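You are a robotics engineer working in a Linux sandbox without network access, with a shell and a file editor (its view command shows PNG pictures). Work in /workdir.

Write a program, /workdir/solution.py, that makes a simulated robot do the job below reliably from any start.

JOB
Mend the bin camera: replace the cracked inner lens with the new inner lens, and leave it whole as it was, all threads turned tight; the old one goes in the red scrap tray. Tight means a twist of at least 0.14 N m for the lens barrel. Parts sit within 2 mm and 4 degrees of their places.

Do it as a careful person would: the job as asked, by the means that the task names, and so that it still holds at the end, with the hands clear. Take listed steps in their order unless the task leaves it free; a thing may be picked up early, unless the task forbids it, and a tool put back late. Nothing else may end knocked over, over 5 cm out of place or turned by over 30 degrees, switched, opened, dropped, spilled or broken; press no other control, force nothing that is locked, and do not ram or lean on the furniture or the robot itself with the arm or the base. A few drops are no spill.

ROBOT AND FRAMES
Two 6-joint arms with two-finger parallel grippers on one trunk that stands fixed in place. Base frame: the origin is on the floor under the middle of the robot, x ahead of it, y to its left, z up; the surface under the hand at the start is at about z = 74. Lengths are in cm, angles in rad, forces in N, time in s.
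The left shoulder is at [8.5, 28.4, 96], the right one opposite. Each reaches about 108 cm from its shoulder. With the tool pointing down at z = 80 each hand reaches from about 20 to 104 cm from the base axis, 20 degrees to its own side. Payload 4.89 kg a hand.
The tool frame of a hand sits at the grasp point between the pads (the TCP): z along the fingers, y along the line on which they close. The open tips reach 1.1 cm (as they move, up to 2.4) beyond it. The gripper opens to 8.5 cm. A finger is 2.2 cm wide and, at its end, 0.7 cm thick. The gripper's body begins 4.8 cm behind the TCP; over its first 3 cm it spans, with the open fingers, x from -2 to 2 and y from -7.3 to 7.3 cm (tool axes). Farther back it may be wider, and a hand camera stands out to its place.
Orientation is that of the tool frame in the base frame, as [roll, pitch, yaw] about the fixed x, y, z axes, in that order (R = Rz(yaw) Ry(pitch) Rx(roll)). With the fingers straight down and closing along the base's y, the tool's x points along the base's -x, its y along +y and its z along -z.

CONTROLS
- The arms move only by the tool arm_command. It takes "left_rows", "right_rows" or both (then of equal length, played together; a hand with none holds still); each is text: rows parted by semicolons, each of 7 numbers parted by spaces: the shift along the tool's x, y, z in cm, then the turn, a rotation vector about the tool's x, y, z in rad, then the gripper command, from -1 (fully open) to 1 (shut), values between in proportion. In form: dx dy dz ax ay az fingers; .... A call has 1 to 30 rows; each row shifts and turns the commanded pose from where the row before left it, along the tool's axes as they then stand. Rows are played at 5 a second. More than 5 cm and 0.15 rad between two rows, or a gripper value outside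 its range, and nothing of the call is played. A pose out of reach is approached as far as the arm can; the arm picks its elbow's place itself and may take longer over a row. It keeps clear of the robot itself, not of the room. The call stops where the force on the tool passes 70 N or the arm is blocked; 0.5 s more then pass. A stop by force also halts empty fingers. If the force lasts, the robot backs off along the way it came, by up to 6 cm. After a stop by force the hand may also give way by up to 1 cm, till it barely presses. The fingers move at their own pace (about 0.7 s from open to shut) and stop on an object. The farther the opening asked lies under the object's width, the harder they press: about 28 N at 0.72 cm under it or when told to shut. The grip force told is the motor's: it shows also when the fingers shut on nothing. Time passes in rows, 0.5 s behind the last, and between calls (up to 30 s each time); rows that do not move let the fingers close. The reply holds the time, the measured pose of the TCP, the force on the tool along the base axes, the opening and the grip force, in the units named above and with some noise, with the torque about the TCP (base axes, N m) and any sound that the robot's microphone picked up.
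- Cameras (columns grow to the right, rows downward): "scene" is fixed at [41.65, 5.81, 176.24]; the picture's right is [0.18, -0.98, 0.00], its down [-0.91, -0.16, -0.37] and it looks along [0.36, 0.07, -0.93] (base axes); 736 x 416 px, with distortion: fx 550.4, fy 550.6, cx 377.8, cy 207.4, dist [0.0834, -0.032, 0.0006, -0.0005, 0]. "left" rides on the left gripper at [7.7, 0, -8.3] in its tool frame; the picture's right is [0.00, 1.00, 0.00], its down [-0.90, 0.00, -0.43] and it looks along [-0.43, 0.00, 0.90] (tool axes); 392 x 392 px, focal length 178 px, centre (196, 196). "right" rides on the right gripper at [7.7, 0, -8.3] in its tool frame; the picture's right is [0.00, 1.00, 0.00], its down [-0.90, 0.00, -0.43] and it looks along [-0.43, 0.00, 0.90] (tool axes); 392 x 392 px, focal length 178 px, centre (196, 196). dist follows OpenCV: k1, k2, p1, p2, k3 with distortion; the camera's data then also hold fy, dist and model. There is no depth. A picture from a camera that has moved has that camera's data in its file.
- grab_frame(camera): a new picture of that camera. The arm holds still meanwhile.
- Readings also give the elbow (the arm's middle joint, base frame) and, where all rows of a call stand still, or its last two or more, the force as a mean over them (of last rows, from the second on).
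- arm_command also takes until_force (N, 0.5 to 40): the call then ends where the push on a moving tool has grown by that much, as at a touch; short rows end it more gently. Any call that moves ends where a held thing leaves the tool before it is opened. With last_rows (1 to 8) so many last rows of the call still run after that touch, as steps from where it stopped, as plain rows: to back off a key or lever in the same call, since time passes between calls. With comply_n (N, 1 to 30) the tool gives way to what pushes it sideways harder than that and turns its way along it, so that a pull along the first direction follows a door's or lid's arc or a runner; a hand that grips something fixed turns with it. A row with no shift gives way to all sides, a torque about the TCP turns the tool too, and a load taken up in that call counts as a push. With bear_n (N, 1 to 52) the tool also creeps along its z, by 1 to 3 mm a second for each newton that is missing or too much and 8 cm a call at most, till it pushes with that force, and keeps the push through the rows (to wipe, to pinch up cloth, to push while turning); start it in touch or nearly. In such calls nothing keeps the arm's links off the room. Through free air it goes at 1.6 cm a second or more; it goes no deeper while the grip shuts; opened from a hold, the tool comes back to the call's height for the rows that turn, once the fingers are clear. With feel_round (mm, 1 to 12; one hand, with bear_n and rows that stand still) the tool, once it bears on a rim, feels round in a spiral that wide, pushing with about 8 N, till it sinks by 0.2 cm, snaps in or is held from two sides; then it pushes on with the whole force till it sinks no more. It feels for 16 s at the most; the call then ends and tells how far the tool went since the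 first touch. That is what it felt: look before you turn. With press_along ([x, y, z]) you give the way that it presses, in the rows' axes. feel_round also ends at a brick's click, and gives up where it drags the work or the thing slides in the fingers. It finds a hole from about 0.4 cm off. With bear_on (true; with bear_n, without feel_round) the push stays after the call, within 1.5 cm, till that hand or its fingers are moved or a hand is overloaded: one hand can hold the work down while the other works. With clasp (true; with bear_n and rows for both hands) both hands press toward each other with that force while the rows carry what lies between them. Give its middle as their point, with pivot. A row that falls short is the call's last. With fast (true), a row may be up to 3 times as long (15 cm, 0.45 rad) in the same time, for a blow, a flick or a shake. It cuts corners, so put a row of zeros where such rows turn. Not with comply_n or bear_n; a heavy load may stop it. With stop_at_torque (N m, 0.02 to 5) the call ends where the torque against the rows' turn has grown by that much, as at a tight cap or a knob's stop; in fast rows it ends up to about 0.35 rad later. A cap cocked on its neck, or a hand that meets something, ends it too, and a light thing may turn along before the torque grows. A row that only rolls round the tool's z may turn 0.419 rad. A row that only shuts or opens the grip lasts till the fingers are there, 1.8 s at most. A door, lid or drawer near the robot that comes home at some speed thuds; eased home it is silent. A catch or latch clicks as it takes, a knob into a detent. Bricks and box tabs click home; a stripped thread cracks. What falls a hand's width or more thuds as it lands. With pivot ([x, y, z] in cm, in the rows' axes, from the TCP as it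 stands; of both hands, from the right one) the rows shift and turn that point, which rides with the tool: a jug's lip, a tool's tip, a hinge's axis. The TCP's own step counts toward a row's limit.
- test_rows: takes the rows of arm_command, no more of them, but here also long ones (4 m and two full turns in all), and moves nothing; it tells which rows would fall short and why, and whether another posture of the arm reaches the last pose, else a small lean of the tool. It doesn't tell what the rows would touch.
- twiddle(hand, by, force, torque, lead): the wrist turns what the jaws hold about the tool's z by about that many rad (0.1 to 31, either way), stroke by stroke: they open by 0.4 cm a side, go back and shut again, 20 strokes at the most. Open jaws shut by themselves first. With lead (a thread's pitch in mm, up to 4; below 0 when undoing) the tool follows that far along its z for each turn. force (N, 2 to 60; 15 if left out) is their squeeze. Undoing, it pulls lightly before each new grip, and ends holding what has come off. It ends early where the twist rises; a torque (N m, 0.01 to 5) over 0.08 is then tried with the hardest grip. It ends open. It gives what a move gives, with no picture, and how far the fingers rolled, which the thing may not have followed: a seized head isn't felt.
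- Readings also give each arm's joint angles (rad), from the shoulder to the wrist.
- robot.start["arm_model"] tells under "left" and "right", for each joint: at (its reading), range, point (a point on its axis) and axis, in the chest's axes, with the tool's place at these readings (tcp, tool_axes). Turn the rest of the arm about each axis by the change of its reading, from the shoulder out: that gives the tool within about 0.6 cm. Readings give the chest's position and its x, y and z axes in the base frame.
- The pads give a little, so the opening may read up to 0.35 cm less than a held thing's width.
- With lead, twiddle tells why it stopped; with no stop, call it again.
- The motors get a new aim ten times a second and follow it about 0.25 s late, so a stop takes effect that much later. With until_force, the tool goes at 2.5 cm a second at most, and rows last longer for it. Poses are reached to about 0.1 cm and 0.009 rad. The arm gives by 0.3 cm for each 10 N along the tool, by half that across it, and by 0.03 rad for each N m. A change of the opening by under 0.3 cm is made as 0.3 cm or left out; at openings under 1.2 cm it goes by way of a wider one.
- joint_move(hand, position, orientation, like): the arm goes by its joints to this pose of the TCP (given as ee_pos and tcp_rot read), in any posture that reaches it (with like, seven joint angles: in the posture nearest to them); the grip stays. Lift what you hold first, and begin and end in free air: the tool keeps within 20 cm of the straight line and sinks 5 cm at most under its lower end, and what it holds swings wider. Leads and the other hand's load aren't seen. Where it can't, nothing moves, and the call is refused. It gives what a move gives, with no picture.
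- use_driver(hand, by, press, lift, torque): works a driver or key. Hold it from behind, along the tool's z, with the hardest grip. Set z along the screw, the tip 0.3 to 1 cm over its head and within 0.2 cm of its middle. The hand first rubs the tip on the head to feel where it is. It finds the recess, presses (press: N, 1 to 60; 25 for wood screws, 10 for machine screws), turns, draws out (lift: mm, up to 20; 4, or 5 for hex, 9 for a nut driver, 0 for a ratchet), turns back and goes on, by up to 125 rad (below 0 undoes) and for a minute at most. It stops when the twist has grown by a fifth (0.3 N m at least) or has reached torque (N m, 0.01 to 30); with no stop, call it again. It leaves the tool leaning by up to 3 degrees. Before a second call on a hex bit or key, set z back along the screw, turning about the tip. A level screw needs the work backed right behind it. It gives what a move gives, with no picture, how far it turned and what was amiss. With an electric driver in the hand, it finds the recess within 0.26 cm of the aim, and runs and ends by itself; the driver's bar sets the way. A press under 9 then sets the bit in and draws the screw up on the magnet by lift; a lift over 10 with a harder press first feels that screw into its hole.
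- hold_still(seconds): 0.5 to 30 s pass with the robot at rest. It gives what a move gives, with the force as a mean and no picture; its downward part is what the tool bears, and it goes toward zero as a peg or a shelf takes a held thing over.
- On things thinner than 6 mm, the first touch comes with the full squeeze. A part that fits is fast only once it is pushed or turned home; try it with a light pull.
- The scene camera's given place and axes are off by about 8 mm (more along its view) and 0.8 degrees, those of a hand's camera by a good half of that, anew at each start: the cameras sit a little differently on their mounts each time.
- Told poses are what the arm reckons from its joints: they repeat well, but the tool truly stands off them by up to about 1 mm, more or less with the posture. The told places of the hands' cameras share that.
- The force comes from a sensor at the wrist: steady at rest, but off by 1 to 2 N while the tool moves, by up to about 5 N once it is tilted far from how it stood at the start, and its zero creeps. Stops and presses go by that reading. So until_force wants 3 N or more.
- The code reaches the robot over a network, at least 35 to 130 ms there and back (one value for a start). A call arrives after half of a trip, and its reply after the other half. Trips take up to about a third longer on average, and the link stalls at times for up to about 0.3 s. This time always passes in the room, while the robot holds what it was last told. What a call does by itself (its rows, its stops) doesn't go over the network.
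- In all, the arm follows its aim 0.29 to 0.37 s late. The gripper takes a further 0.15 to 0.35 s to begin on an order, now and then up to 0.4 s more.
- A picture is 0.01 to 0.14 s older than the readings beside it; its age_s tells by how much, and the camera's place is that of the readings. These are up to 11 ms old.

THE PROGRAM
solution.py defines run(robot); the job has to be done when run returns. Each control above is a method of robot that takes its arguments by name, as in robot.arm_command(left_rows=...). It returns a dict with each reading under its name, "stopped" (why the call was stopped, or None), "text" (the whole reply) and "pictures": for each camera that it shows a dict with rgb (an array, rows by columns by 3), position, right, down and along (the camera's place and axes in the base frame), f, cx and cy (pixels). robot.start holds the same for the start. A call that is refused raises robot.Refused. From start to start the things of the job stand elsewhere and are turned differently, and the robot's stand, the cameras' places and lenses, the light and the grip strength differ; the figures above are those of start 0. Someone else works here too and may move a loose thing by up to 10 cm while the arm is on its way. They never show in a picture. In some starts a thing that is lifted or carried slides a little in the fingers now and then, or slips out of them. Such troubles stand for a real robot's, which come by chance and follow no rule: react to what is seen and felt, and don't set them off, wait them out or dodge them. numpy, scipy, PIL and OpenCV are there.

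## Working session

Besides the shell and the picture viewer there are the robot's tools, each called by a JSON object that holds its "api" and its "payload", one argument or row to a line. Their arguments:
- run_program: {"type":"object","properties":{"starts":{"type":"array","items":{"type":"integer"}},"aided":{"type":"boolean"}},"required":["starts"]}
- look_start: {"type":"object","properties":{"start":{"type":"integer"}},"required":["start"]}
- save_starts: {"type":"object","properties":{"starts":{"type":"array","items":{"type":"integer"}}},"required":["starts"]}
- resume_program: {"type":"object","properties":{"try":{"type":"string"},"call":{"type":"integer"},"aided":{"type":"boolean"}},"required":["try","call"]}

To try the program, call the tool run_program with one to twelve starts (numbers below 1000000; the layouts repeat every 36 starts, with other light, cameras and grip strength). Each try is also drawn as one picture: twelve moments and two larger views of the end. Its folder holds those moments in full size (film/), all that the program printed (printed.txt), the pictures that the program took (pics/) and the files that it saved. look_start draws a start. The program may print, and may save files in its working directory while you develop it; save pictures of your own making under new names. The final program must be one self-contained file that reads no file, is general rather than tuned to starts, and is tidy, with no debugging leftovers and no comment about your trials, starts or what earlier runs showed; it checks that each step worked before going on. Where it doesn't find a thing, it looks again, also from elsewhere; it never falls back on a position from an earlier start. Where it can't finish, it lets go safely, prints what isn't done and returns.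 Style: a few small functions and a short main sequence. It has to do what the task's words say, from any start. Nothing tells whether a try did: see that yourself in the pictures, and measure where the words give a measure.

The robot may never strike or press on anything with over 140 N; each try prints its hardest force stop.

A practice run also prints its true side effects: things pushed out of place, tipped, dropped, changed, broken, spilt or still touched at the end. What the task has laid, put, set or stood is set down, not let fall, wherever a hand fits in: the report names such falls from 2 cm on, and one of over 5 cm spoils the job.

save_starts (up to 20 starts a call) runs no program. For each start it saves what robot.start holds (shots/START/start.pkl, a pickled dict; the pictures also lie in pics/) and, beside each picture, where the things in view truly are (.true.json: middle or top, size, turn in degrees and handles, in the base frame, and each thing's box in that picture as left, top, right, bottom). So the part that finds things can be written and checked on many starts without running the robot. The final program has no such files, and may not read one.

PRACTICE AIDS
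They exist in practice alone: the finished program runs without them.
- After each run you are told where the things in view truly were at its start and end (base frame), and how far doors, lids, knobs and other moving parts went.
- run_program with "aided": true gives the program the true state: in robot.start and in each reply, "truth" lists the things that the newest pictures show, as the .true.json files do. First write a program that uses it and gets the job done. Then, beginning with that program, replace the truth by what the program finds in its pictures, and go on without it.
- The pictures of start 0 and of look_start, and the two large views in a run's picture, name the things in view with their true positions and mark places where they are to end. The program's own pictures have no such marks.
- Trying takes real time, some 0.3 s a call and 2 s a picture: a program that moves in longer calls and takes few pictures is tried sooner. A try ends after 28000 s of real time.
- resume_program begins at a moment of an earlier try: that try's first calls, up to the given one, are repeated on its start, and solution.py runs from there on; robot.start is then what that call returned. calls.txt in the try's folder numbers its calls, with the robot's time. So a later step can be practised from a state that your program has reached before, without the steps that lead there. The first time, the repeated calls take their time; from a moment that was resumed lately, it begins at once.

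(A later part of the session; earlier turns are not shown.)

```bash
cd /workdir && cat > dev/motion.py <<'EOF'
import numpy as np, pickle, os
from scipy.spatial.transform import Rotation

UP = np.array([0.0, 0.0, 1.0])
def upright(yaw):
    return Rotation.from_euler("xyz", [np.pi, 0.0, np.pi + yaw]).as_matrix()

class Hand:
    def __init__(self, robot, side):
        self.robot, self.side, self.reply = robot, side, robot.start
        self.opening = 8.5
        self.aim, self.aim_rot = self.pos, self.rot
        self.root = np.array(robot.start["arm_model"][side]["point"][0][:2])
    def read(self, name): return np.array(self.reply[f"{self.side}_{name}"], float)
    @property
    def pos(self): return self.read("ee_pos")
    @property
    def rot(self): return Rotation.from_euler("xyz", self.read("tcp_rot")).as_matrix()
    @property
    def yaw(self): return float(np.arctan2(-self.aim_rot[1, 0], -self.aim_rot[0, 0]))
    @property
    def width(self): return float(self.read("grip_width"))
    def reaches(self, p, margin=0.5):
        span = 10 + np.sqrt(max(81.7**2 - (p[2] + 24.2 - 96)**2, 0))
        return np.linalg.norm(np.array(p[:2]) - self.root) < np.hypot(span, 13.4) - margin
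    def play(self, path, **options):
        for first in range(0, len(path), 30):
            part = [(self.aim, self.aim_rot)] + path[first:first + 30]
            rows = [[*(r0.T @ (p1 - p0)), *Rotation.from_matrix(r0.T @ r1).as_rotvec(), 1 - self.opening / 4.25]
                    for (p0, r0), (p1, r1) in zip(part, part[1:])]
            text = ";".join(" ".join(f"{v:.6f}" for v in row) for row in rows)
            self.reply = self.robot.arm_command(**{f"{self.side}_rows": text}, **options)
            if self.reply["stopped"]:
                self.aim, self.aim_rot = self.nearest(part)
                return self.reply["stopped"]
            self.aim, self.aim_rot = part[-1]
        return None
    def nearest(self, part):
        best = None
        for (p0, r0), (p1, r1) in zip(part, part[1:]):
            step = np.r_[p1 - p0, 10 * Rotation.from_matrix(r0.T @ r1).as_rotvec()]
            off = np.r_[self.pos - p0, 10 * Rotation.from_matrix(r0.T @ self.rot).as_rotvec()]
            share = np.clip(off @ step / (step @ step + 1e-12), 0, 1)
            miss = np.linalg.norm(off - share * step)
            if best is None or miss < best[0]:
                best = miss, p0 + share * step[:3], r0 @ Rotation.from_rotvec(share * step[3:] / 10).as_matrix()
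        return best[1:]
    def move(self, pos=None, yaw=None, step=3.0, turn=0.14, rest=0, **options):
        pos = self.aim if pos is None else np.array(pos, float)
        yaw0 = self.yaw; yaw = yaw0 if yaw is None else yaw
        if np.linalg.norm(pos - self.aim) < 1e-6: turn = max(turn, 0.4) if turn == 0.14 else turn
        n = int(max(1, np.ceil(np.linalg.norm(pos - self.aim) / step), np.ceil(abs(yaw - yaw0) / turn)))
        path = [(self.aim + (pos - self.aim) * k / n, upright(yaw0 + (yaw - yaw0) * k / n)) for k in range(1, n + 1)]
        return self.play(path + path[-1:] * rest, **options)
    def grip(self, opening, rest=2):
        self.opening = opening
        self.play([(self.aim, self.aim_rot)] * rest)
        return self.width
    def show(s,tag=''):
        L=s.reply;k=s.side
        std=('clock','left_','right_','chest','left joints','right joints','stopped','stops so far')
        ex=[l for l in L['text'].split('\n') if not l.startswith(std)]
        e=s.pos-s.aim; r=Rotation.from_matrix(s.rot@s.aim_rot.T).as_rotvec()
        print('>',k[0],tag,'t',L['clock'],L[k+'_ee_pos'],'yaw %.2f'%s.yaw,'e',np.round(e,2),np.round(r*1000).astype(int),'F',L[k+'_contact_force'],'M',L[k+'_moment'],'w',L[k+'_grip_width'],(L['stopped'] or '')[:90],ex or '')
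    def shot(s,name,cam=None):
        r=s.robot.grab_frame(camera=cam or s.side); r["state"]={k:v for k,v in s.reply.items() if k!="pictures"}; r['side']=s.side
        pickle.dump(r,open(f'{name}.pkl','wb')); return r
def things(r):
    return {x['name']:x for x in r['truth']}
EOF
cat > dev/a1.py <<'EOF'
TIP={3.6:2.27,4.6:2.17}
KNOWN={}
N=[0]
def see(H,tag):
    N[0]+=1
    T=things(H.shot(f'{N[0]:02d}_{tag}')); KNOWN.update(T); return T
def where(n): t=KNOWN[n]; return np.array(t.get('centre',t.get('top')))
def inhand(H,names,tag):
    T=things(H.reply) if tag.startswith('.') else see(H,tag)
    for n in names:
        if n in T: print('    ',tag,n,np.round(H.rot.T@(np.array(T[n]['centre'])-H.pos),2),'tilt',T[n]['tilt'],'yaw',T[n]['yaw'], 'at',T[n]['centre'])
        else: print('    ',tag,n,'not seen')
class Lost(Exception): pass
def carry(H,names,*pts,**kw):
    for p in pts:
        if H.move(p,**kw):
            H.show('STOPPED'); H.reply=H.robot.hold_still(seconds=2); H.show('after'); inhand(H,names,'lost'); raise Lost()
def park(H):
    H.move([H.aim[0],H.aim[1],max(H.aim[2],90)]); H.move([45,np.sign(H.root[1])*48,105],0)
def spot(hands,near,avoid):
    best=None
    for x in np.arange(50,near[0]-11,1.0):
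        for y in np.arange(-30,40,1.0):
            if not all(h.reaches([x,y,90],3) for h in hands): continue
            if min(np.hypot(x-a[0],y-a[1]) for a in avoid)<11: continue
            d=np.hypot(x-near[0],y-near[1])
            if best is None or d<best[0]: best=d,x,y
    return np.array(best[1:])
def setdown(H,names,xy,z):
    carry(H,names,[*xy,H.aim[2]],[*xy,z+1.0])
    inhand(H,names,'arrived')
    H.move([*xy,z-0.6],step=0.1,until_force=3); H.show('set')
    H.grip(6.0); inhand(H,names,'released')
    H.move([*xy,88])
def pick(H,name,names,z,high):
    H.grip(6.5)
    H.move([*H.aim[:2],max(high,H.aim[2])])
    for k in range(5):
        p=where(name)
        H.move([*p[:2],high],0); H.move([*p[:2],z+3]); see(H,'pre')
        if np.allclose(p,where(name),atol=0.15): break
        print('    MOVED',name,p,where(name)); H.move([*p[:2],high])
    H.move([*p[:2],z],step=0.5,until_force=5); H.grip(0); H.show('grip '+name); inhand(H,names,'gripped')
    carry(H,names,[*p[:2],high],step=1.5); inhand(H,names,'lifted')
def seat(H,names,b,z):
    carry(H,names,[*b,H.aim[2]],[*b,z+1.2])
    inhand(H,names,'overseat')
    off=where(names[0])[:2]-b
    H.move([*(H.aim[:2]-off),z+0.7])
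    H.move([*H.aim[:2],z-0.6],step=0.1,until_force=4); H.show('seat'); 
    H.grip(5.0); inhand(H,names,'seated'); H.move([*H.aim[:2],90])
def run(robot):
    try: job(robot)
    except Lost: print('LOST')
def job(robot):
    KNOWN.update(things(robot.start))
    b=where('lens barrel')[:2]
    hs=sorted([Hand(robot,'left'),Hand(robot,'right')],key=lambda h:np.linalg.norm(h.root-b))
    H,O=hs; park(O)
    H.move([b[0]-10,b[1],100],0); see(H,'survey'); H.move([*b,89],0)
    for yaw in (0,-2.0,2.0):
        H.move(yaw=yaw); see(H,'barrel')
    H.grip(6.0); H.move([*b,84.0],-2.4)
    H.show('at barrel')
    for k in range(9):
        H.grip(0); 
        z=H.aim[2]
        s=H.move([*b,z+0.1*4.8/6.283],2.4,turn=0.14,stop_at_torque=0.5 if k==0 else 0.2) if k==0 else None
        if k>0:
            path=[(H.aim,upright(y)) for y in np.linspace(-2.4,2.4,13)[1:]]
            s=H.play(path,stop_at_torque=0.2)
        H.show(f'undo {k}'); inhand(H,['lens barrel'],'.')
        z=H.aim[2]
        if k>=4:
            s=H.move([*b,z+0.5],step=0.1,until_force=5); H.show('pull')
            if not s: break
            H.move([*b,z])
        H.grip(5.6); H.move(yaw=-2.4); H.move([*b,84.0+0.076*(k+1)])
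    else: raise Lost()
    B=['lens barrel']
    carry(H,B,[*b,91.0],step=1.0); inhand(H,B,'lifted')
    avoid=[where('inner lens')]
    sb=spot([H],b,avoid); avoid.append(sb); sp=spot([H],b,avoid); avoid.append(sp)
    H.move(yaw=0)
    setdown(H,B,sb,74+84.0-78.65)
    H.move([*b,89]); 
    for yaw in (2.0,-2.0,0):
        H.move(yaw=yaw); see(H,'stack')
    P=['iris ring','outer lens','light filter']
    pick(H,'light filter',P,83.57,85)
    setdown(H,P,sp,83.57-80.63+74)
    C=['cracked inner lens']; L=['inner lens']
    pick(H,C[0],C,82.27,86)
    tray=where('red scrap tray')
    if H.reaches([*tray[:2],86],2): setdown(H,C,tray[:2],82.27-79.33+74.4)
    else:
        sc=spot([H,O],b,avoid); setdown(H,C,sc,82.27-79.33+74); park(H)
        pick(O,C[0],C,76.95,86); setdown(O,C,tray[:2],77.35); park(O)
    if not H.reaches([*where(L[0])[:2],86],2):
        park(H); pick(O,L[0],L,76.95,86); setdown(O,L,spot([H,O],b,avoid),76.95); park(O)
    pick(H,L[0],L,76.95,86); seat(H,L,b,82.27)
    pick(H,P[2],P,76.95,86); seat(H,P,b,83.57)
    pick(H,B[0],B,79.35,91)
    carry(H,B,[*b,91]); H.move(yaw=2.4); inhand(H,B,'overstack')
    off=where(B[0])[:2]-b
    H.move([*(H.aim[:2]-off),90.9])
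    H.move([*H.aim[:2],83.8],step=0.25,until_force=4); H.show('barrel down'); inhand(H,B,'down')
    z=H.aim[2]
    for k in range(9):
        H.grip(0)
        path=[(np.array([*b,z-0.08*(k+1)]),upright(2.4))]+[(np.array([*b,z-0.08*(k+1)]),upright(y)) for y in np.linspace(2.4,-2.4,25)[1:]]
        s=H.play(path,stop_at_torque=0.1); H.show(f'do {k}'); inhand(H,B,'.')
        if s: break
        H.grip(5.6); H.move(yaw=2.4)
    for k in range(12):
        if H.read('moment')[2]>0.22: break
        H.move(yaw=H.yaw-0.05,rest=2); H.show('tighten')
    H.grip(6.5); inhand(H,B,'end'); park(H); see(H,'end')
EOF
cat dev/motion.py dev/a1.py > solution.py
```

```text
(no output)
```

{"api": "run_program", "payload": {
  "starts": [0],
  "aided": true
}}

```text
start 0: the program ran to its end; ended at 176 s after 109 calls; force stops 0; side effects: none; picture: runs/011_start0/film.png
truly, at the start (base frame, cm): inner lens middle [76.2, 42.9, 74.9], turned 66.0 degrees; light filter middle [77.5, 15.0, 84.1], turned -90.0 degrees; lens barrel middle [77.5, 15.0, 82.0], turned -90.0 degrees; red scrap tray top [80.5, -20.0, 74.4], turned 90.0 degrees; leaflet middle [101.9, 23.3, 87.3], turned -83.0 degrees
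truly, at the end (base frame, cm): inner lens middle [76.2, 42.9, 74.9], turned 66.0 degrees; iris ring middle [66.0, 4.1, 74.9], turned -90.0 degrees; outer lens middle [66.0, 4.1, 76.2], turned -90.0 degrees; lens barrel middle [66.1, 15.0, 77.4], turned -18.0 degrees; cracked inner lens middle [60.6, 28.2, 75.8], turned -170.0 degrees; red scrap tray top [80.5, -20.0, 74.4], turned 90.0 degrees; leaflet middle [101.9, 23.3, 87.3], turned -83.0 degrees
4  0.8 ] tilt 0 yaw -90.0 at [77.5, 15.0, 82.8]
     gripped light filter [ 0.01 -0.04 -0.5 ] tilt 0 yaw -90.0 at [77.5, 15.0, 84.1]
     lifted iris ring [ 0.04 -0.02  2.08] tilt 0 yaw -90.0 at [77.5, 15.0, 82.9]
     lifted outer lens [ 0.04 -0.02  0.78] tilt 0 yaw -90.0 at [77.5, 15.0, 84.2]
     lifted light filter [ 0.04 -0.02 -0.52] tilt 0 yaw -90.0 at [77.5, 15.0, 85.5]
     arrived iris ring [ 0.01 -0.03  2.08] tilt 0 yaw -90.0 at [66.0, 4.0, 75.9]
     arrived outer lens [ 0.01 -0.03  0.78] tilt 0 yaw -90.0 at [66.0, 4.0, 77.2]
     arrived light filter [ 0.01 -0.03 -0.52] tilt 0 yaw -90.0 at [66.0, 4.0, 78.5]
> l set t 130.5 [66.01, 4.04, 76.94] yaw -0.00 e [ 0.01  0.04 -0.  ] [2 0 2] F [-0.7, 0.1, 1.3] M [-0.03, -0.11, 0.02] w 3.6 stopped in row 13 (left hand): the force on the tool changed by as much as was asked; the  
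     released iris ring [0.01 0.06 2.04] tilt 0 yaw -90.0 at [66.0, 4.1, 74.9]
     released outer lens [0.01 0.06 0.74] tilt 0 yaw -90.0 at [66.0, 4.1, 76.2]
     released light filter [ 0.01  0.06 -0.56] tilt 0 yaw -90.0 at [66.0, 4.1, 77.5]
> l grip cracked inner lens t 142.9 [77.53, 15.02, 82.34] yaw -0.00 e [0.03 0.02 0.07] [ 0 -2  2] F [-0.5, 0.0, 0.6] M [0.01, -0.06, 0.02] w 3.6  
     gripped cracked inner lens [ 0.03 -0.02  2.14] tilt 0 yaw -90.0 at [77.5, 15.0, 80.2]
     lifted cracked inner lens [ 0.04 -0.04  2.12] tilt 0 yaw -90.0 at [77.5, 15.0, 83.9]
     arrived cracked inner lens [ 0.03 -0.    2.09] tilt 0 yaw -90.0 at [61.0, 25.1, 75.9]
> l set t 150.8 [61.01, 25.1, 76.97] yaw -0.00 e [ 0.01  0.1  -0.  ] [ 0 -2  2] F [-0.7, -0.2, 0.5] M [0.03, -0.12, 0.03] w 3.6 stopped in row 13 (left hand): the force on the tool changed by as much as was asked; the  
     released cracked inner lens [ 0.01 -0.    2.07] tilt 0 yaw -90.0 at [61.0, 25.1, 74.9]
> r grip cracked inner lens t 171.4 [61.09, 25.12, 76.93] yaw -0.00 e [ 0.09  0.02 -0.02] [ 2 -2 -1] F [0.3, 0.1, 0.9] M [0.01, 0.04, 0.03] w 3.6  
     gripped cracked inner lens [ 0.09 -0.02  2.03] tilt 1 yaw -90.0 at [61.0, 25.1, 74.9]
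> r STOPPED t 172.9 [61.1, 25.14, 82.45] yaw -0.00 e [0.1  0.04 0.  ] [ 4 -3  0] F [0.8, -0.1, 0.3] M [0.01, 0.1, 0.03] w 1.32 stopped in row 5 (right hand): the held thing left the tool; the commanded pose is now the 
> r after t 175.4 [61.11, 25.14, 82.43] yaw -0.00 e [ 0.11  0.04 -0.02] [ 2 -1  0] F [0.4, 0.0, 0.2] M [-0.01, 0.03, 0.01] w 0.0  
     lost cracked inner lens [0.52 3.05 6.63] tilt 90 yaw -170.0 at [60.6, 28.2, 75.8]
LOST
```

```bash
cd /workdir && cat $(ls -d runs/* | tail -1)/printed.txt | cut -c1-200
```

```text
> l at barrel t 24.1 [77.58, 15.0, 83.88] yaw -2.40 e [ 0.08  0.   -0.12] [-1  3 -3] F [-0.4, -0.1, 0.3] M [0.02, -0.06, 0.0] w 6.03  
> l undo 0 t 34.9 [77.58, 14.91, 83.99] yaw 2.40 e [ 0.08 -0.09 -0.09] [-2 -4 -2] F [1.4, -2.3, 2.5] M [0.01, -0.1, -0.03] w 4.47  
     . lens barrel [-0.13 -0.01  1.89] tilt 0 yaw -176.0 at [77.5, 15.0, 82.1]
> l undo 1 t 45.9 [77.52, 14.96, 83.93] yaw 2.40 e [ 0.02 -0.04 -0.15] [ 1 -1  7] F [-0.1, -3.0, 2.3] M [0.08, -0.07, -0.04] w 4.53  
     . lens barrel [-0.04 -0.01  1.73] tilt 0 yaw 99.0 at [77.5, 15.0, 82.2]
> l undo 2 t 56.7 [77.52, 14.93, 84.06] yaw 2.40 e [ 0.02 -0.07 -0.09] [ 3 -2 -2] F [1.6, -2.8, 2.3] M [0.08, -0.05, -0.02] w 4.59  
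     . lens barrel [-0.06 -0.03  1.86] tilt 0 yaw 13.0 at [77.5, 15.0, 82.2]
> l undo 3 t 68.2 [77.52, 14.97, 84.06] yaw 2.40 e [ 0.02 -0.03 -0.17] [ 0  3 -2] F [-1.2, 0.3, -0.2] M [0.0, -0.09, -0.02] w 4.59  
     . lens barrel [-0.03 -0.01  1.76] tilt 0 yaw -72.0 at [77.5, 15.0, 82.3]
> l undo 4 t 79.0 [77.53, 14.97, 84.21] yaw 2.40 e [ 0.03 -0.03 -0.09] [3 0 2] F [-0.9, 0.2, 2.5] M [0.02, -0.09, -0.03] w 4.56  
     . lens barrel [-0.04  0.    1.81] tilt 0 yaw -156.0 at [77.5, 15.0, 82.4]
> l pull t 80.7 [77.53, 14.97, 84.21] yaw 2.40 e [ 0.03 -0.03 -0.09] [3 0 2] F [-1.1, 0.1, -1.4] M [0.01, -0.11, 0.03] w 4.56 stopped in row 5 (left hand): the force on the tool changed by as much as 
> l undo 5 t 92.3 [77.59, 15.0, 84.36] yaw 2.40 e [ 0.09  0.   -0.02] [1 0 2] F [-1.0, -0.7, 2.3] M [0.06, -0.1, 0.0] w 4.53  
     . lens barrel [-0.06  0.06  1.96] tilt 0 yaw 119.0 at [77.5, 15.0, 82.4]
> l pull t 94.0 [77.55, 14.99, 84.79] yaw 2.40 e [ 0.05 -0.01 -0.09] [-1  1 -3] F [-0.5, -0.2, -1.0] M [0.02, -0.08, 0.01] w 4.53  
     lifted lens barrel [-0.1  -0.05  1.98] tilt 0 yaw 119.0 at [77.5, 15.1, 88.9]
     arrived lens barrel [-0.12 -0.02  2.  ] tilt 0 yaw -19.0 at [66.1, 15.0, 78.2]
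> l set t 104.3 [66.08, 14.98, 79.33] yaw -0.00 e [ 0.08 -0.02 -0.  ] [-2 -2  2] F [-1.0, 0.0, 1.1] M [0.02, -0.14, 0.02] w 4.53 stopped in row 12 (left hand): the force on the tool changed by as much
     released lens barrel [-0.02  0.02  1.93] tilt 0 yaw -18.0 at [66.1, 15.0, 77.4]
> l grip light filter t 123.1 [77.51, 15.04, 83.6] yaw -0.00 e [0.01 0.04 0.03] [2 0 2] F [-0.2, 0.0, 0.5] M [0.0, -0.05, 0.01] w 3.6  
     gripped iris ring [ 0.01 -0.04  2.1 ] tilt 0 yaw -90.0 at [77.5, 15.0, 81.5]
     gripped outer lens [ 0.01 -0.04  0.8 ] tilt 0 yaw -90.0 at [77.5, 15.0, 82.8]
     gripped light filter [ 0.01 -0.04 -0.5 ] tilt 0 yaw -90.0 at [77.5, 15.0, 84.1]
     lifted iris ring [ 0.04 -0.02  2.08] tilt 0 yaw -90.0 at [77.5, 15.0, 82.9]
     lifted outer lens [ 0.04 -0.02  0.78] tilt 0 yaw -90.0 at [77.5, 15.0, 84.2]
     lifted light filter [ 0.04 -0.02 -0.52] tilt 0 yaw -90.0 at [77.5, 15.0, 85.5]
     arrived iris ring [ 0.01 -0.03  2.08] tilt 0 yaw -90.0 at [66.0, 4.0, 75.9]
     arrived outer lens [ 0.01 -0.03  0.78] tilt 0 yaw -90.0 at [66.0, 4.0, 77.2]
     arrived light filter [ 0.01 -0.03 -0.52] tilt 0 yaw -90.0 at [66.0, 4.0, 78.5]
> l set t 130.5 [66.01, 4.04, 76.94] yaw -0.00 e [ 0.01  0.04 -0.  ] [2 0 2] F [-0.7, 0.1, 1.3] M [-0.03, -0.11, 0.02] w 3.6 stopped in row 13 (left hand): the force on the tool changed by as much as 
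     released iris ring [0.01 0.06 2.04] tilt 0 yaw -90.0 at [66.0, 4.1, 74.9]
     released outer lens [0.01 0.06 0.74] tilt 0 yaw -90.0 at [66.0, 4.1, 76.2]
     released light filter [ 0.01  0.06 -0.56] tilt 0 yaw -90.0 at [66.0, 4.1, 77.5]
> l grip cracked inner lens t 142.9 [77.53, 15.02, 82.34] yaw -0.00 e [0.03 0.02 0.07] [ 0 -2  2] F [-0.5, 0.0, 0.6] M [0.01, -0.06, 0.02] w 3.6  
     gripped cracked inner lens [ 0.03 -0.02  2.14] tilt 0 yaw -90.0 at [77.5, 15.0, 80.2]
     lifted cracked inner lens [ 0.04 -0.04  2.12] tilt 0 yaw -90.0 at [77.5, 15.0, 83.9]
     arrived cracked inner lens [ 0.03 -0.    2.09] tilt 0 yaw -90.0 at [61.0, 25.1, 75.9]
> l set t 150.8 [61.01, 25.1, 76.97] yaw -0.00 e [ 0.01  0.1  -0.  ] [ 0 -2  2] F [-0.7, -0.2, 0.5] M [0.03, -0.12, 0.03] w 3.6 stopped in row 13 (left hand): the force on the tool changed by as much 
     released cracked inner lens [ 0.01 -0.    2.07] tilt 0 yaw -90.0 at [61.0, 25.1, 74.9]
> r grip cracked inner lens t 171.4 [61.09, 25.12, 76.93] yaw -0.00 e [ 0.09  0.02 -0.02] [ 2 -2 -1] F [0.3, 0.1, 0.9] M [0.01, 0.04, 0.03] w 3.6  
     gripped cracked inner lens [ 0.09 -0.02  2.03] tilt 1 yaw -90.0 at [61.0, 25.1, 74.9]
> r STOPPED t 172.9 [61.1, 25.14, 82.45] yaw -0.00 e [0.1  0.04 0.  ] [ 4 -3  0] F [0.8, -0.1, 0.3] M [0.01, 0.1, 0.03] w 1.32 stopped in row 5 (right hand): the held thing left the tool; the commande
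> r after t 175.4 [61.11, 25.14, 82.43] yaw -0.00 e [ 0.11  0.04 -0.02] [ 2 -1  0] F [0.4, 0.0, 0.2] M [-0.01, 0.03, 0.01] w 0.0  
     lost cracked inner lens [0.52 3.05 6.63] tilt 90 yaw -170.0 at [60.6, 28.2, 75.8]
LOST
```

{"api": "run_program", "payload": {
  "starts": [1,2,3,4,6,8],
  "aided": true
}}

```text
start 1: the program ran to its end; ended at 353 s after 204 calls; force stops 0; side effects: none; picture: runs/012_start1/film.png
truly, at the start (base frame, cm): inner lens middle [83.9, 16.3, 74.9], turned 56.0 degrees; light filter middle [72.5, 10.0, 84.1], turned -90.0 degrees; lens barrel middle [72.5, 10.0, 82.0], turned -90.0 degrees; red scrap tray top [75.5, -25.0, 74.4], turned 90.0 degrees; scrap tray middle [75.5, -25.0, 75.5], turned -90.0 degrees
truly, at the end (base frame, cm): light filter middle [72.5, 10.0, 84.1], turned -90.0 degrees; lens barrel middle [72.5, 10.0, 82.0], turned 121.0 degrees; cracked inner lens middle [75.6, -25.0, 75.3], turned -89.0 degrees; red scrap tray top [75.5, -25.0, 74.4], turned 90.0 degrees
d lens barrel [-0.1  -0.04  1.97] tilt 0 yaw -18.0 at [60.9, 9.9, 77.4]
     lifted lens barrel [-0.19 -0.05  2.04] tilt 0 yaw -18.0 at [61.0, 9.9, 89.0]
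     overstack lens barrel [-0.09  0.06  2.01] tilt 1 yaw 119.0 at [72.3, 10.0, 89.0]
> l barrel down t 266.9 [72.62, 9.93, 84.46] yaw 2.40 e [-0.08 -0.07 -0.  ] [-1  1 -5] F [0.5, -0.7, 1.0] M [0.09, 0.05, 0.0] w 4.48 stopped in row 29 (left hand): the force on the tool changed by as much as was asked; the  
     down lens barrel [-0.14  0.03  2.06] tilt 0 yaw 120.0 at [72.5, 10.0, 82.4]
> l do 0 t 274.6 [72.63, 10.14, 84.39] yaw -2.40 e [0.13 0.14 0.01] [ 2 -5 -2] F [5.1, 4.9, -1.0] M [-0.03, -0.22, 0.02] w 4.48  
     . lens barrel [-0.2   0.01  2.09] tilt 0 yaw -155.0 at [72.5, 10.0, 82.3]
> l do 1 t 288.1 [72.49, 9.98, 84.35] yaw -2.40 e [-0.01 -0.02  0.05] [ 2 -3  0] F [2.8, 2.7, -0.1] M [-0.06, 0.04, 0.02] w 4.56  
     . lens barrel [ 0.01 -0.01  2.05] tilt 0 yaw -70.0 at [72.5, 10.0, 82.3]
> l do 2 t 301.2 [72.49, 10.03, 84.29] yaw -2.40 e [-0.01  0.03  0.07] [ 2 -4  3] F [0.9, 2.9, 1.7] M [-0.06, -0.25, 0.03] w 4.6  
     . lens barrel [-0.02  0.03  2.09] tilt 0 yaw 15.0 at [72.5, 10.0, 82.2]
> l do 3 t 317.6 [72.52, 10.03, 84.19] yaw -2.40 e [0.02 0.03 0.05] [ 3 -3  2] F [1.2, 3.3, 1.6] M [-0.1, -0.27, 0.05] w 4.6  
     . lens barrel [-0.04  0.01  2.09] tilt 0 yaw 100.0 at [72.5, 10.0, 82.1]
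> l do 4 t 330.8 [72.5, 10.02, 84.13] yaw -2.40 e [0.   0.02 0.07] [ 2 -3  7] F [1.1, 3.4, 1.4] M [-0.07, -0.21, 0.03] w 4.56  
     . lens barrel [-0.02  0.01  2.13] tilt 0 yaw -175.0 at [72.5, 10.0, 82.0]
> l do 5 t 339.9 [72.52, 9.99, 84.14] yaw 1.49 e [ 0.02 -0.01  0.16] [ 2 -2  0] F [1.0, -0.2, 0.0] M [-0.07, 0.07, -0.15] w 4.45 stopped in row 8 (left hand): the torque grew by the amount asked; the commanded pose is n 
     . lens barrel [-0.    0.02  2.14] tilt 0 yaw 131.0 at [72.5, 10.0, 82.0]
> l tighten t 341.3 [72.52, 9.99, 84.14] yaw 1.44 e [ 0.02 -0.01  0.16] [ 2 -2 22] F [-0.2, -1.0, -0.4] M [0.11, -0.01, 0.2] w 4.45  
> l tighten t 342.6 [72.52, 9.99, 84.14] yaw 1.39 e [ 0.02 -0.01  0.16] [ 2 -2 20] F [-0.5, -0.9, -0.2] M [0.11, -0.07, 0.21] w 4.45  
> l tighten t 344.0 [72.51, 9.99, 84.14] yaw 1.34 e [ 0.01 -0.01  0.16] [ 2 -2 23] F [-0.2, -0.1, 0.3] M [0.0, -0.02, 0.21] w 4.45  
> l tighten t 345.3 [72.51, 9.99, 84.14] yaw 1.29 e [ 0.01 -0.01  0.16] [ 2 -2 22] F [-0.3, -0.8, -0.1] M [0.08, -0.03, 0.26] w 4.45  
     end lens barrel [-0.    0.02  2.14] tilt 0 yaw 121.0 at [72.5, 10.0, 82.0]

start 2: the program ran to its end; ended at 368 s after 222 calls; force stops 0; side effects: none; picture: runs/012_start2/film.png
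truly, at the start (base frame, cm): inner lens middle [95.7, 33.8, 74.9], turned 104.0 degrees; light filter middle [82.5, 15.0, 84.1], turned -90.0 degrees; lens barrel middle [82.5, 15.0, 82.0], turned -90.0 degrees; red scrap tray top [85.5, -20.0, 74.4], turned 90.0 degrees
truly, at the end (base frame, cm): light filter middle [82.5, 15.0, 84.1], turned -90.0 degrees; lens barrel middle [82.5, 15.0, 82.0], turned 124.0 degrees; cracked inner lens middle [85.5, -20.2, 75.3], turned -90.0 degrees; red scrap tray top [85.5, -20.0, 74.4], turned 90.0 degrees
     gripped lens barrel [0.05 0.06 1.98] tilt 0 yaw -18.0 at [71.0, 15.0, 77.4]
     lifted lens barrel [0.16 0.08 2.04] tilt 0 yaw -18.0 at [70.9, 15.0, 89.0]
     overstack lens barrel [ 0.07 -0.    1.98] tilt 0 yaw 120.0 at [82.6, 14.9, 89.0]
> l barrel down t 289.5 [82.45, 15.04, 84.44] yaw 2.40 e [ 0.05 -0.06 -0.  ] [ 1 -4 -1] F [-0.6, 0.0, 1.3] M [-0.02, -0.03, 0.0] w 4.49 stopped in row 29 (left hand): the force on the tool changed by as much as was asked; the  
     down lens barrel [0.06 0.   2.04] tilt 0 yaw 121.0 at [82.5, 15.0, 82.4]
> l do 0 t 296.3 [82.44, 14.93, 84.38] yaw -2.40 e [-0.06 -0.07  0.02] [ 3  2 -2] F [-4.1, 0.2, 1.3] M [0.02, 0.0, 0.05] w 4.49  
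     . lens barrel [ 0.09 -0.    2.08] tilt 0 yaw -154.0 at [82.5, 15.0, 82.3]
> l do 1 t 309.6 [82.57, 15.05, 84.31] yaw -2.40 e [0.07 0.05 0.03] [ 3 -4 -4] F [-0.6, 2.2, 0.6] M [0.07, -0.06, 0.03] w 4.56  
     . lens barrel [-0.1  -0.01  2.01] tilt 0 yaw -69.0 at [82.5, 15.0, 82.3]
> l do 2 t 322.2 [82.58, 15.04, 84.2] yaw -2.40 e [ 0.08  0.04 -0.  ] [ 3 -1  0] F [-0.4, 2.4, 1.0] M [0.03, -0.06, 0.03] w 4.6  
     . lens barrel [-0.09 -0.02  2.  ] tilt 0 yaw 16.0 at [82.5, 15.0, 82.2]
> l do 3 t 334.6 [82.54, 15.03, 84.17] yaw -2.40 e [0.04 0.03 0.05] [ 4 -3  4] F [-1.0, 2.1, 3.1] M [0.06, -0.07, 0.02] w 4.6  
     . lens barrel [-0.06 -0.    2.07] tilt 0 yaw 101.0 at [82.5, 15.0, 82.1]
> l do 4 t 347.1 [82.59, 15.05, 84.1] yaw -2.40 e [0.09 0.05 0.06] [ 3 -1  2] F [-0.8, 2.6, 0.9] M [0.05, -0.05, 0.02] w 4.56  
     . lens barrel [-0.11 -0.02  2.1 ] tilt 0 yaw -175.0 at [82.5, 15.0, 82.0]
> l do 5 t 356.0 [82.49, 14.89, 84.01] yaw 1.53 e [-0.01 -0.11  0.05] [0 2 0] F [-0.5, -1.0, 1.0] M [0.12, 0.0, -0.16] w 4.49 stopped in row 7 (left hand): the torque grew by the amount asked; the commanded pose is n 
     . lens barrel [-0.11 -0.01  2.01] tilt 0 yaw 135.0 at [82.5, 15.0, 82.0]
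> l tighten t 357.3 [82.48, 14.89, 84.01] yaw 1.48 e [-0.02 -0.11  0.05] [ 0  2 13] F [-0.3, -0.7, 0.4] M [0.07, -0.01, 0.17] w 4.49  
> l tighten t 358.5 [82.48, 14.89, 84.01] yaw 1.43 e [-0.02 -0.11  0.05] [-2  2 12] F [-0.1, -0.5, 0.4] M [0.07, 0.02, 0.2] w 4.49  
> l tighten t 359.8 [82.47, 14.89, 84.01] yaw 1.38 e [-0.03 -0.11  0.05] [-2  0 10] F [-0.4, -0.4, 0.7] M [0.05, -0.04, 0.22] w 4.49  
> l tighten t 361.1 [82.47, 14.9, 84.01] yaw 1.33 e [-0.03 -0.1   0.05] [-2  1 16] F [-0.3, -0.5, 0.5] M [0.08, 0.0, 0.25] w 4.49  
     end lens barrel [-0.12 -0.01  2.01] tilt 0 yaw 124.0 at [82.5, 15.0, 82.0]

start 3: the program ran to its end; ended at 364 s after 200 calls; force stops 0; side effects: none; picture: runs/012_start3/film.png
truly, at the start (base frame, cm): inner lens middle [61.3, 18.3, 74.9], turned 69.0 degrees; light filter middle [72.5, 10.0, 84.1], turned -90.0 degrees; lens barrel middle [72.5, 10.0, 82.0], turned -90.0 degrees; red scrap tray top [75.5, -25.0, 74.4], turned 90.0 degrees; scrap tray middle [75.5, -25.0, 75.5], turned -90.0 degrees
truly, at the end (base frame, cm): light filter middle [72.5, 10.0, 84.1], turned -86.0 degrees; lens barrel middle [72.5, 10.0, 82.0], turned 123.0 degrees; cracked inner lens middle [75.4, -24.9, 75.3], turned -90.0 degrees; red scrap tray top [75.5, -25.0, 74.4], turned 90.0 degrees
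03, 0.02] w 4.48  
     gripped lens barrel [-0.23  0.02  1.98] tilt 0 yaw -17.0 at [61.0, 7.0, 77.4]
     lifted lens barrel [-0.23  0.03  1.97] tilt 0 yaw -17.0 at [61.0, 7.0, 89.1]
     overstack lens barrel [-0.21 -0.02  2.02] tilt 0 yaw 120.0 at [72.2, 10.1, 89.0]
> l barrel down t 275.6 [72.64, 9.84, 84.42] yaw 2.40 e [-0.16 -0.06 -0.  ] [-3  0 -5] F [0.8, -0.2, 0.6] M [0.03, 0.05, 0.01] w 4.48 stopped in row 29 (left hand): the force on the tool changed by as much as was asked; the  
     down lens barrel [-0.22 -0.03  2.02] tilt 0 yaw 120.0 at [72.5, 10.0, 82.4]
> l do 0 t 282.8 [72.64, 10.13, 84.36] yaw -2.40 e [0.14 0.13 0.02] [ 1 -6 -9] F [9.3, 2.0, -2.5] M [0.16, -0.05, 0.05] w 4.48  
     . lens barrel [-0.2  -0.    2.06] tilt 0 yaw -155.0 at [72.5, 10.0, 82.3]
> l do 1 t 298.0 [72.43, 9.92, 84.31] yaw -2.40 e [-0.07 -0.08  0.05] [-2  4  2] F [3.6, -1.4, -0.2] M [0.02, 0.05, 0.03] w 4.56  
     . lens barrel [ 0.11 -0.01  2.01] tilt 0 yaw -70.0 at [72.5, 10.0, 82.3]
> l do 2 t 312.9 [72.41, 9.91, 84.28] yaw -2.40 e [-0.09 -0.09  0.1 ] [-2  2  4] F [2.8, -1.6, 1.9] M [0.03, 0.11, 0.03] w 4.6  
     . lens barrel [ 0.13 -0.    2.08] tilt 0 yaw 16.0 at [72.5, 10.0, 82.2]
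> l do 3 t 326.3 [72.42, 9.91, 84.14] yaw -2.40 e [-0.08 -0.09  0.04] [0 3 3] F [6.6, -0.3, 0.0] M [0.0, 0.12, 0.03] w 4.6  
     . lens barrel [ 0.12 -0.01  2.04] tilt 0 yaw 101.0 at [72.5, 10.0, 82.1]
> l do 4 t 339.9 [72.45, 9.95, 84.13] yaw -2.40 e [-0.05 -0.05  0.11] [3 2 3] F [5.8, 0.1, 1.6] M [-0.01, 0.12, 0.03] w 4.56  
     . lens barrel [0.07 0.   2.13] tilt 0 yaw -175.0 at [72.5, 10.0, 82.0]
> l do 5 t 350.3 [72.49, 10.05, 84.1] yaw 1.50 e [-0.01  0.05  0.16] [ 1 -2  0] F [0.9, 0.9, 0.2] M [-0.04, 0.03, -0.16] w 4.48 stopped in row 8 (left hand): the torque grew by the amount asked; the commanded pose is n 
     . lens barrel [ 0.05 -0.01  2.1 ] tilt 0 yaw 133.0 at [72.5, 10.0, 82.0]
> l tighten t 351.7 [72.49, 10.05, 84.1] yaw 1.45 e [-0.01  0.05  0.16] [ 2 -2 17] F [0.5, 0.1, 0.0] M [-0.01, 0.05, 0.18] w 4.48  
> l tighten t 353.1 [72.5, 10.05, 84.1] yaw 1.40 e [0.   0.05 0.16] [ 2 -2 16] F [0.6, 0.0, 0.0] M [-0.02, 0.07, 0.21] w 4.48  
> l tighten t 354.6 [72.5, 10.05, 84.1] yaw 1.35 e [0.   0.05 0.16] [ 2 -2 21] F [0.8, -0.3, 0.3] M [0.02, 0.09, 0.22] w 4.48  
> l tighten t 356.0 [72.5, 10.05, 84.1] yaw 1.30 e [0.   0.05 0.16] [ 2 -2 17] F [0.6, -0.3, 0.2] M [0.02, 0.07, 0.26] w 4.48  
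     end lens barrel [ 0.05 -0.01  2.1 ] tilt 0 yaw 123.0 at [72.5, 10.0, 82.0]

start 4: the program ran to its end; ended at 403 s after 226 calls; force stops 0; side effects: none; picture: runs/012_start4/film.png
truly, at the start (base frame, cm): inner lens middle [72.2, 18.7, 74.9], turned -22.0 degrees; light filter middle [77.5, 0.0, 84.1], turned -90.0 degrees; lens barrel middle [77.5, 0.0, 82.0], turned -90.0 degrees; red scrap tray top [80.5, -35.0, 74.4], turned 90.0 degrees
truly, at the end (base frame, cm): inner lens middle [77.5, 0.1, 80.2], turned -24.0 degrees; iris ring middle [84.7, -0.8, 74.9], turned -38.0 degrees; outer lens middle [91.5, -2.9, 75.8], turned 174.0 degrees; light filter middle [91.9, -1.2, 74.9], turned -96.0 degrees; lens barrel middle [87.8, 6.9, 76.3], turned 101.0 degrees; cracked inner lens middle [80.6, -34.9, 75.3], turned -90.0 degrees; red scrap tray top [80.5, -35.0, 74.4], turned 90.0 degrees
.9, 76.3]
> l do 5 t 335.4 [77.51, 0.27, 89.22] yaw -2.40 e [ 0.01  0.27 -0.  ] [4 1 7] F [0.0, -0.2, -0.3] M [0.03, 0.0, -0.01] w 0.0  
     . lens barrel [12.02  2.2  12.94] tilt 90 yaw 101.0 at [87.8, 6.9, 76.3]
> l do 6 t 348.4 [77.52, 0.29, 89.14] yaw -2.40 e [ 0.02  0.29 -0.  ] [1 4 5] F [0.3, -0.5, 0.0] M [0.06, 0.03, -0.01] w 0.0  
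     . lens barrel [12.06  2.18 12.81] tilt 90 yaw 101.0 at [87.8, 6.9, 76.3]
> l do 7 t 361.4 [77.52, 0.26, 89.04] yaw -2.40 e [ 0.02  0.26 -0.02] [ 1 -2  5] F [0.1, -0.2, 0.1] M [0.01, 0.01, -0.01] w 0.0  
     . lens barrel [12.03  2.11 12.77] tilt 90 yaw 101.0 at [87.8, 6.9, 76.3]
> l do 8 t 374.4 [77.5, 0.26, 88.95] yaw -2.40 e [ 0.    0.26 -0.03] [-1  3  2] F [0.2, -0.5, 0.1] M [0.06, 0.02, 0.0] w 0.0  
     . lens barrel [12.11  2.11 12.61] tilt 90 yaw 101.0 at [87.8, 6.9, 76.3]
> l tighten t 380.9 [77.51, 0.26, 88.99] yaw 2.35 e [0.01 0.26 0.01] [-3  3 10] F [-0.1, -0.6, 0.3] M [0.1, -0.02, -0.01] w 5.59  
> l tighten t 382.3 [77.51, 0.26, 88.99] yaw 2.30 e [0.01 0.26 0.01] [-2  3  8] F [0.3, -0.5, 0.1] M [0.09, 0.04, -0.01] w 5.59  
> l tighten t 383.6 [77.51, 0.26, 88.99] yaw 2.25 e [0.01 0.26 0.01] [-2  3  9] F [-0.1, -0.6, -0.2] M [0.08, -0.01, -0.02] w 5.59  
> l tighten t 385.0 [77.51, 0.26, 88.99] yaw 2.20 e [0.01 0.26 0.01] [-2  3  7] F [0.0, -0.5, 0.0] M [0.06, 0.0, -0.01] w 5.59  
> l tighten t 386.3 [77.51, 0.26, 88.98] yaw 2.15 e [ 0.01  0.26 -0.  ] [-2  3  9] F [-0.1, -0.6, 0.1] M [0.08, -0.02, -0.01] w 5.59  
> l tighten t 387.7 [77.51, 0.26, 88.98] yaw 2.10 e [ 0.01  0.26 -0.  ] [-2  3  9] F [0.2, -0.3, 0.0] M [0.04, 0.03, 0.0] w 5.59  
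> l tighten t 389.1 [77.51, 0.26, 88.98] yaw 2.05 e [ 0.01  0.26 -0.  ] [-2  3 10] F [0.4, -0.3, 0.3] M [0.05, 0.05, 0.0] w 5.59  
> l tighten t 390.4 [77.51, 0.26, 88.98] yaw 2.00 e [ 0.01  0.26 -0.  ] [-2  3  6] F [0.0, -0.6, -0.1] M [0.09, 0.0, 0.01] w 5.59  
> l tighten t 391.8 [77.51, 0.26, 88.98] yaw 1.95 e [ 0.01  0.26 -0.  ] [-1  3 12] F [0.2, -0.5, 0.0] M [0.06, 0.02, -0.01] w 5.59  
> l tighten t 393.1 [77.51, 0.26, 88.98] yaw 1.90 e [ 0.01  0.26 -0.  ] [-1  3 11] F [0.2, -0.6, 0.0] M [0.1, 0.04, -0.01] w 5.59  
> l tighten t 394.5 [77.51, 0.26, 88.98] yaw 1.85 e [ 0.01  0.26 -0.  ] [-1  3  7] F [0.0, -0.6, -0.3] M [0.07, 0.0, -0.02] w 5.59  
> l tighten t 395.8 [77.51, 0.26, 88.98] yaw 1.80 e [ 0.01  0.26 -0.  ] [-1  3  9] F [0.3, -0.5, -0.3] M [0.06, 0.03, -0.02] w 5.59  
     end lens barrel [ -4.03 -11.61  12.64] tilt 90 yaw 101.0 at [87.8, 6.9, 76.3]

start 6: the program ran to its end; ended at 367 s after 199 calls; force stops 0; side effects: none; picture: runs/012_start6/film.png
truly, at the start (base frame, cm): inner lens middle [93.0, 25.1, 74.9], turned 6.0 degrees; light filter middle [82.5, 10.0, 84.1], turned -90.0 degrees; lens barrel middle [82.5, 10.0, 82.0], turned -90.0 degrees; red scrap tray top [85.5, -25.0, 74.4], turned 90.0 degrees
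truly, at the end (base frame, cm): light filter middle [82.5, 10.0, 84.1], turned -90.0 degrees; lens barrel middle [82.5, 10.0, 82.0], turned 126.0 degrees; cracked inner lens middle [85.6, -25.0, 75.3], turned -90.0 degrees; red scrap tray top [85.5, -25.0, 74.4], turned 90.0 degrees
 l grip lens barrel t 262.1 [71.04, 9.89, 79.36] yaw -0.00 e [ 0.04 -0.11  0.01] [ 0 -2  0] F [-0.1, 0.0, 0.0] M [-0.01, -0.01, -0.01] w 4.44  
     gripped lens barrel [0.04 0.01 1.96] tilt 0 yaw -15.0 at [71.0, 9.9, 77.4]
     lifted lens barrel [0.04 0.01 2.04] tilt 0 yaw -15.0 at [71.0, 9.9, 89.0]
     overstack lens barrel [0.1  0.   2.06] tilt 0 yaw 122.0 at [82.6, 9.8, 89.0]
> l barrel down t 276.2 [82.47, 10.07, 84.44] yaw 2.40 e [ 0.07 -0.13 -0.  ] [ 3  3 -1] F [0.2, -0.3, 0.4] M [0.08, -0.04, 0.0] w 4.44 stopped in row 29 (left hand): the force on the tool changed by as much as was asked; the  
     down lens barrel [0.08 0.03 2.04] tilt 0 yaw 122.0 at [82.5, 10.0, 82.4]
> l do 0 t 283.7 [82.47, 9.99, 84.37] yaw -2.40 e [-0.03 -0.01  0.01] [0 3 5] F [-3.2, 2.1, 0.1] M [0.03, -0.02, 0.04] w 4.44  
     . lens barrel [0.03 0.02 2.07] tilt 0 yaw -152.0 at [82.5, 10.0, 82.3]
> l do 1 t 298.1 [82.63, 10.15, 84.31] yaw -2.40 e [0.13 0.15 0.03] [ 2 -3  0] F [0.8, 5.9, 1.0] M [0.23, -0.3, 0.02] w 4.51  
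     . lens barrel [-0.21  0.02  2.01] tilt 0 yaw -67.0 at [82.5, 10.0, 82.3]
> l do 2 t 313.4 [82.61, 10.11, 84.2] yaw -2.40 e [ 0.11  0.11 -0.  ] [ 2 -2  1] F [2.5, 7.5, 1.7] M [-0.26, -0.07, 0.01] w 4.55  
     . lens barrel [-0.16  0.01  2.  ] tilt 0 yaw 17.0 at [82.5, 10.0, 82.2]
> l do 3 t 328.8 [82.61, 10.1, 84.15] yaw -2.40 e [0.11 0.1  0.03] [ 4 -3  1] F [-0.9, 10.0, 2.4] M [-0.11, -0.09, 0.0] w 4.6  
     . lens barrel [-0.16  0.    2.05] tilt 0 yaw 102.0 at [82.5, 10.0, 82.1]
> l do 4 t 344.1 [82.59, 10.11, 84.09] yaw -2.40 e [0.09 0.11 0.05] [ 6 -1  2] F [-2.4, 9.6, 4.4] M [0.4, -0.02, 0.0] w 4.55  
     . lens barrel [-0.15  0.03  2.09] tilt 0 yaw -174.0 at [82.5, 10.0, 82.0]
> l do 5 t 354.3 [82.5, 9.88, 84.04] yaw 1.47 e [ 0.   -0.12  0.08] [ 3 -2  0] F [0.8, 0.6, 0.3] M [0.05, -0.01, -0.16] w 4.51 stopped in row 8 (left hand): the torque grew by the amount asked; the commanded pose is n 
     . lens barrel [-0.11  0.02  2.04] tilt 0 yaw 133.0 at [82.5, 10.0, 82.0]
> l tighten t 355.7 [82.49, 9.88, 84.04] yaw 1.42 e [-0.01 -0.12  0.08] [ 4 -2 25] F [-0.2, -0.4, 0.2] M [0.03, -0.02, 0.19] w 4.51  
> l tighten t 357.1 [82.49, 9.87, 84.04] yaw 1.37 e [-0.01 -0.13  0.08] [ 4 -2 30] F [-0.6, -0.4, -0.2] M [0.06, -0.03, 0.22] w 4.51  
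> l tighten t 358.5 [82.48, 9.88, 84.04] yaw 1.32 e [-0.02 -0.12  0.08] [ 3 -2 31] F [-1.0, -0.6, -0.3] M [0.08, -0.09, 0.24] w 4.51  
     end lens barrel [-0.12  0.01  2.04] tilt 0 yaw 126.0 at [82.5, 10.0, 82.0]

start 8: the program ran to its end; ended at 339 s after 199 calls; force stops 0; side effects: none; picture: runs/012_start8/film.png
truly, at the start (base frame, cm): inner lens middle [63.4, 6.2, 74.9], turned -30.0 degrees; light filter middle [77.5, 0.0, 84.1], turned -90.0 degrees; lens barrel middle [77.5, 0.0, 82.0], turned -90.0 degrees; red scrap tray top [80.5, -35.0, 74.4], turned 90.0 degrees
truly, at the end (base frame, cm): light filter middle [77.5, 0.0, 84.1], turned -90.0 degrees; lens barrel middle [77.5, 0.0, 82.0], turned 129.0 degrees; cracked inner lens middle [80.5, -34.9, 75.3], turned -90.0 degrees; red scrap tray top [80.5, -35.0, 74.4], turned 90.0 degrees
rip lens barrel t 241.9 [65.95, -5.07, 79.38] yaw -0.00 e [-0.05 -0.07  0.03] [-2 -2 -2] F [0.5, 0.0, 0.1] M [-0.01, 0.07, 0.03] w 4.44  
     gripped lens barrel [-0.05 -0.03  1.98] tilt 0 yaw -16.0 at [66.0, -5.1, 77.4]
     lifted lens barrel [-0.06  0.05  2.  ] tilt 0 yaw -16.0 at [66.0, -5.0, 89.0]
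     overstack lens barrel [ 0.02 -0.03  1.99] tilt 0 yaw 122.0 at [77.5, -0.1, 89.0]
> l barrel down t 255.4 [77.51, -0.02, 84.43] yaw 2.40 e [ 0.01 -0.12 -0.  ] [ 1  2 -1] F [0.4, -0.1, 0.2] M [-0.02, -0.03, 0.02] w 4.44 stopped in row 29 (left hand): the force on the tool changed by as much as was asked; the  
     down lens barrel [-0.02 -0.01  2.03] tilt 0 yaw 122.0 at [77.5, 0.0, 82.4]
> l do 0 t 262.3 [77.52, -0.02, 84.37] yaw -2.40 e [ 0.02 -0.02  0.02] [ 0  0 -2] F [2.9, 2.1, 0.3] M [0.01, 0.04, 0.05] w 4.44  
     . lens barrel [-0.   -0.03  2.07] tilt 0 yaw -153.0 at [77.5, 0.0, 82.3]
> l do 1 t 275.0 [77.54, 0.01, 84.35] yaw -2.40 e [0.04 0.01 0.08] [ 3  2 -2] F [3.5, 1.1, 0.1] M [0.36, 0.04, 0.03] w 4.52  
     . lens barrel [-0.04 -0.01  2.05] tilt 0 yaw -68.0 at [77.5, 0.0, 82.3]
> l do 2 t 287.5 [77.49, -0.04, 84.29] yaw -2.40 e [-0.01 -0.04  0.1 ] [0 0 3] F [-0.8, 3.7, 2.3] M [-0.06, 0.07, 0.05] w 4.61  
     . lens barrel [ 0.03 -0.02  2.09] tilt 0 yaw 17.0 at [77.5, 0.0, 82.2]
> l do 3 t 302.1 [77.54, 0.06, 84.19] yaw -2.40 e [0.04 0.06 0.08] [ 4  1 -2] F [2.4, 1.4, 2.3] M [0.08, 0.04, 0.02] w 4.61  
     . lens barrel [-0.07  0.02  2.09] tilt 0 yaw 102.0 at [77.5, 0.0, 82.1]
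> l do 4 t 317.6 [77.52, -0.01, 84.08] yaw -2.40 e [ 0.02 -0.01  0.05] [4 1 3] F [3.2, 2.5, -0.5] M [0.28, 0.02, 0.05] w 4.56  
     . lens barrel [-0.01 -0.01  2.08] tilt 0 yaw -173.0 at [77.5, 0.0, 82.0]
> l do 5 t 327.1 [77.5, -0.08, 84.05] yaw 1.54 e [ 0.   -0.08  0.1 ] [0 2 0] F [0.7, -0.3, 0.4] M [0.08, 0.02, -0.13] w 4.52 stopped in row 7 (left hand): the torque grew by the amount asked; the commanded pose is n 
     . lens barrel [-0.08 -0.    2.05] tilt 0 yaw 137.0 at [77.5, 0.0, 82.0]
> l tighten t 328.3 [77.5, -0.08, 84.05] yaw 1.49 e [ 0.   -0.08  0.1 ] [ 0  2 12] F [-0.1, -0.2, -0.3] M [0.04, -0.02, 0.16] w 4.52  
> l tighten t 329.6 [77.49, -0.08, 84.05] yaw 1.44 e [-0.01 -0.08  0.1 ] [0 2 7] F [-0.3, -0.2, -0.4] M [0.04, -0.03, 0.18] w 4.52  
> l tighten t 330.9 [77.49, -0.08, 84.05] yaw 1.39 e [-0.01 -0.08  0.1 ] [-2  2 12] F [0.2, -0.3, -0.4] M [0.03, 0.03, 0.24] w 4.52  
     end lens barrel [-0.08  0.    2.05] tilt 0 yaw 129.0 at [77.5, 0.0, 82.0]
```

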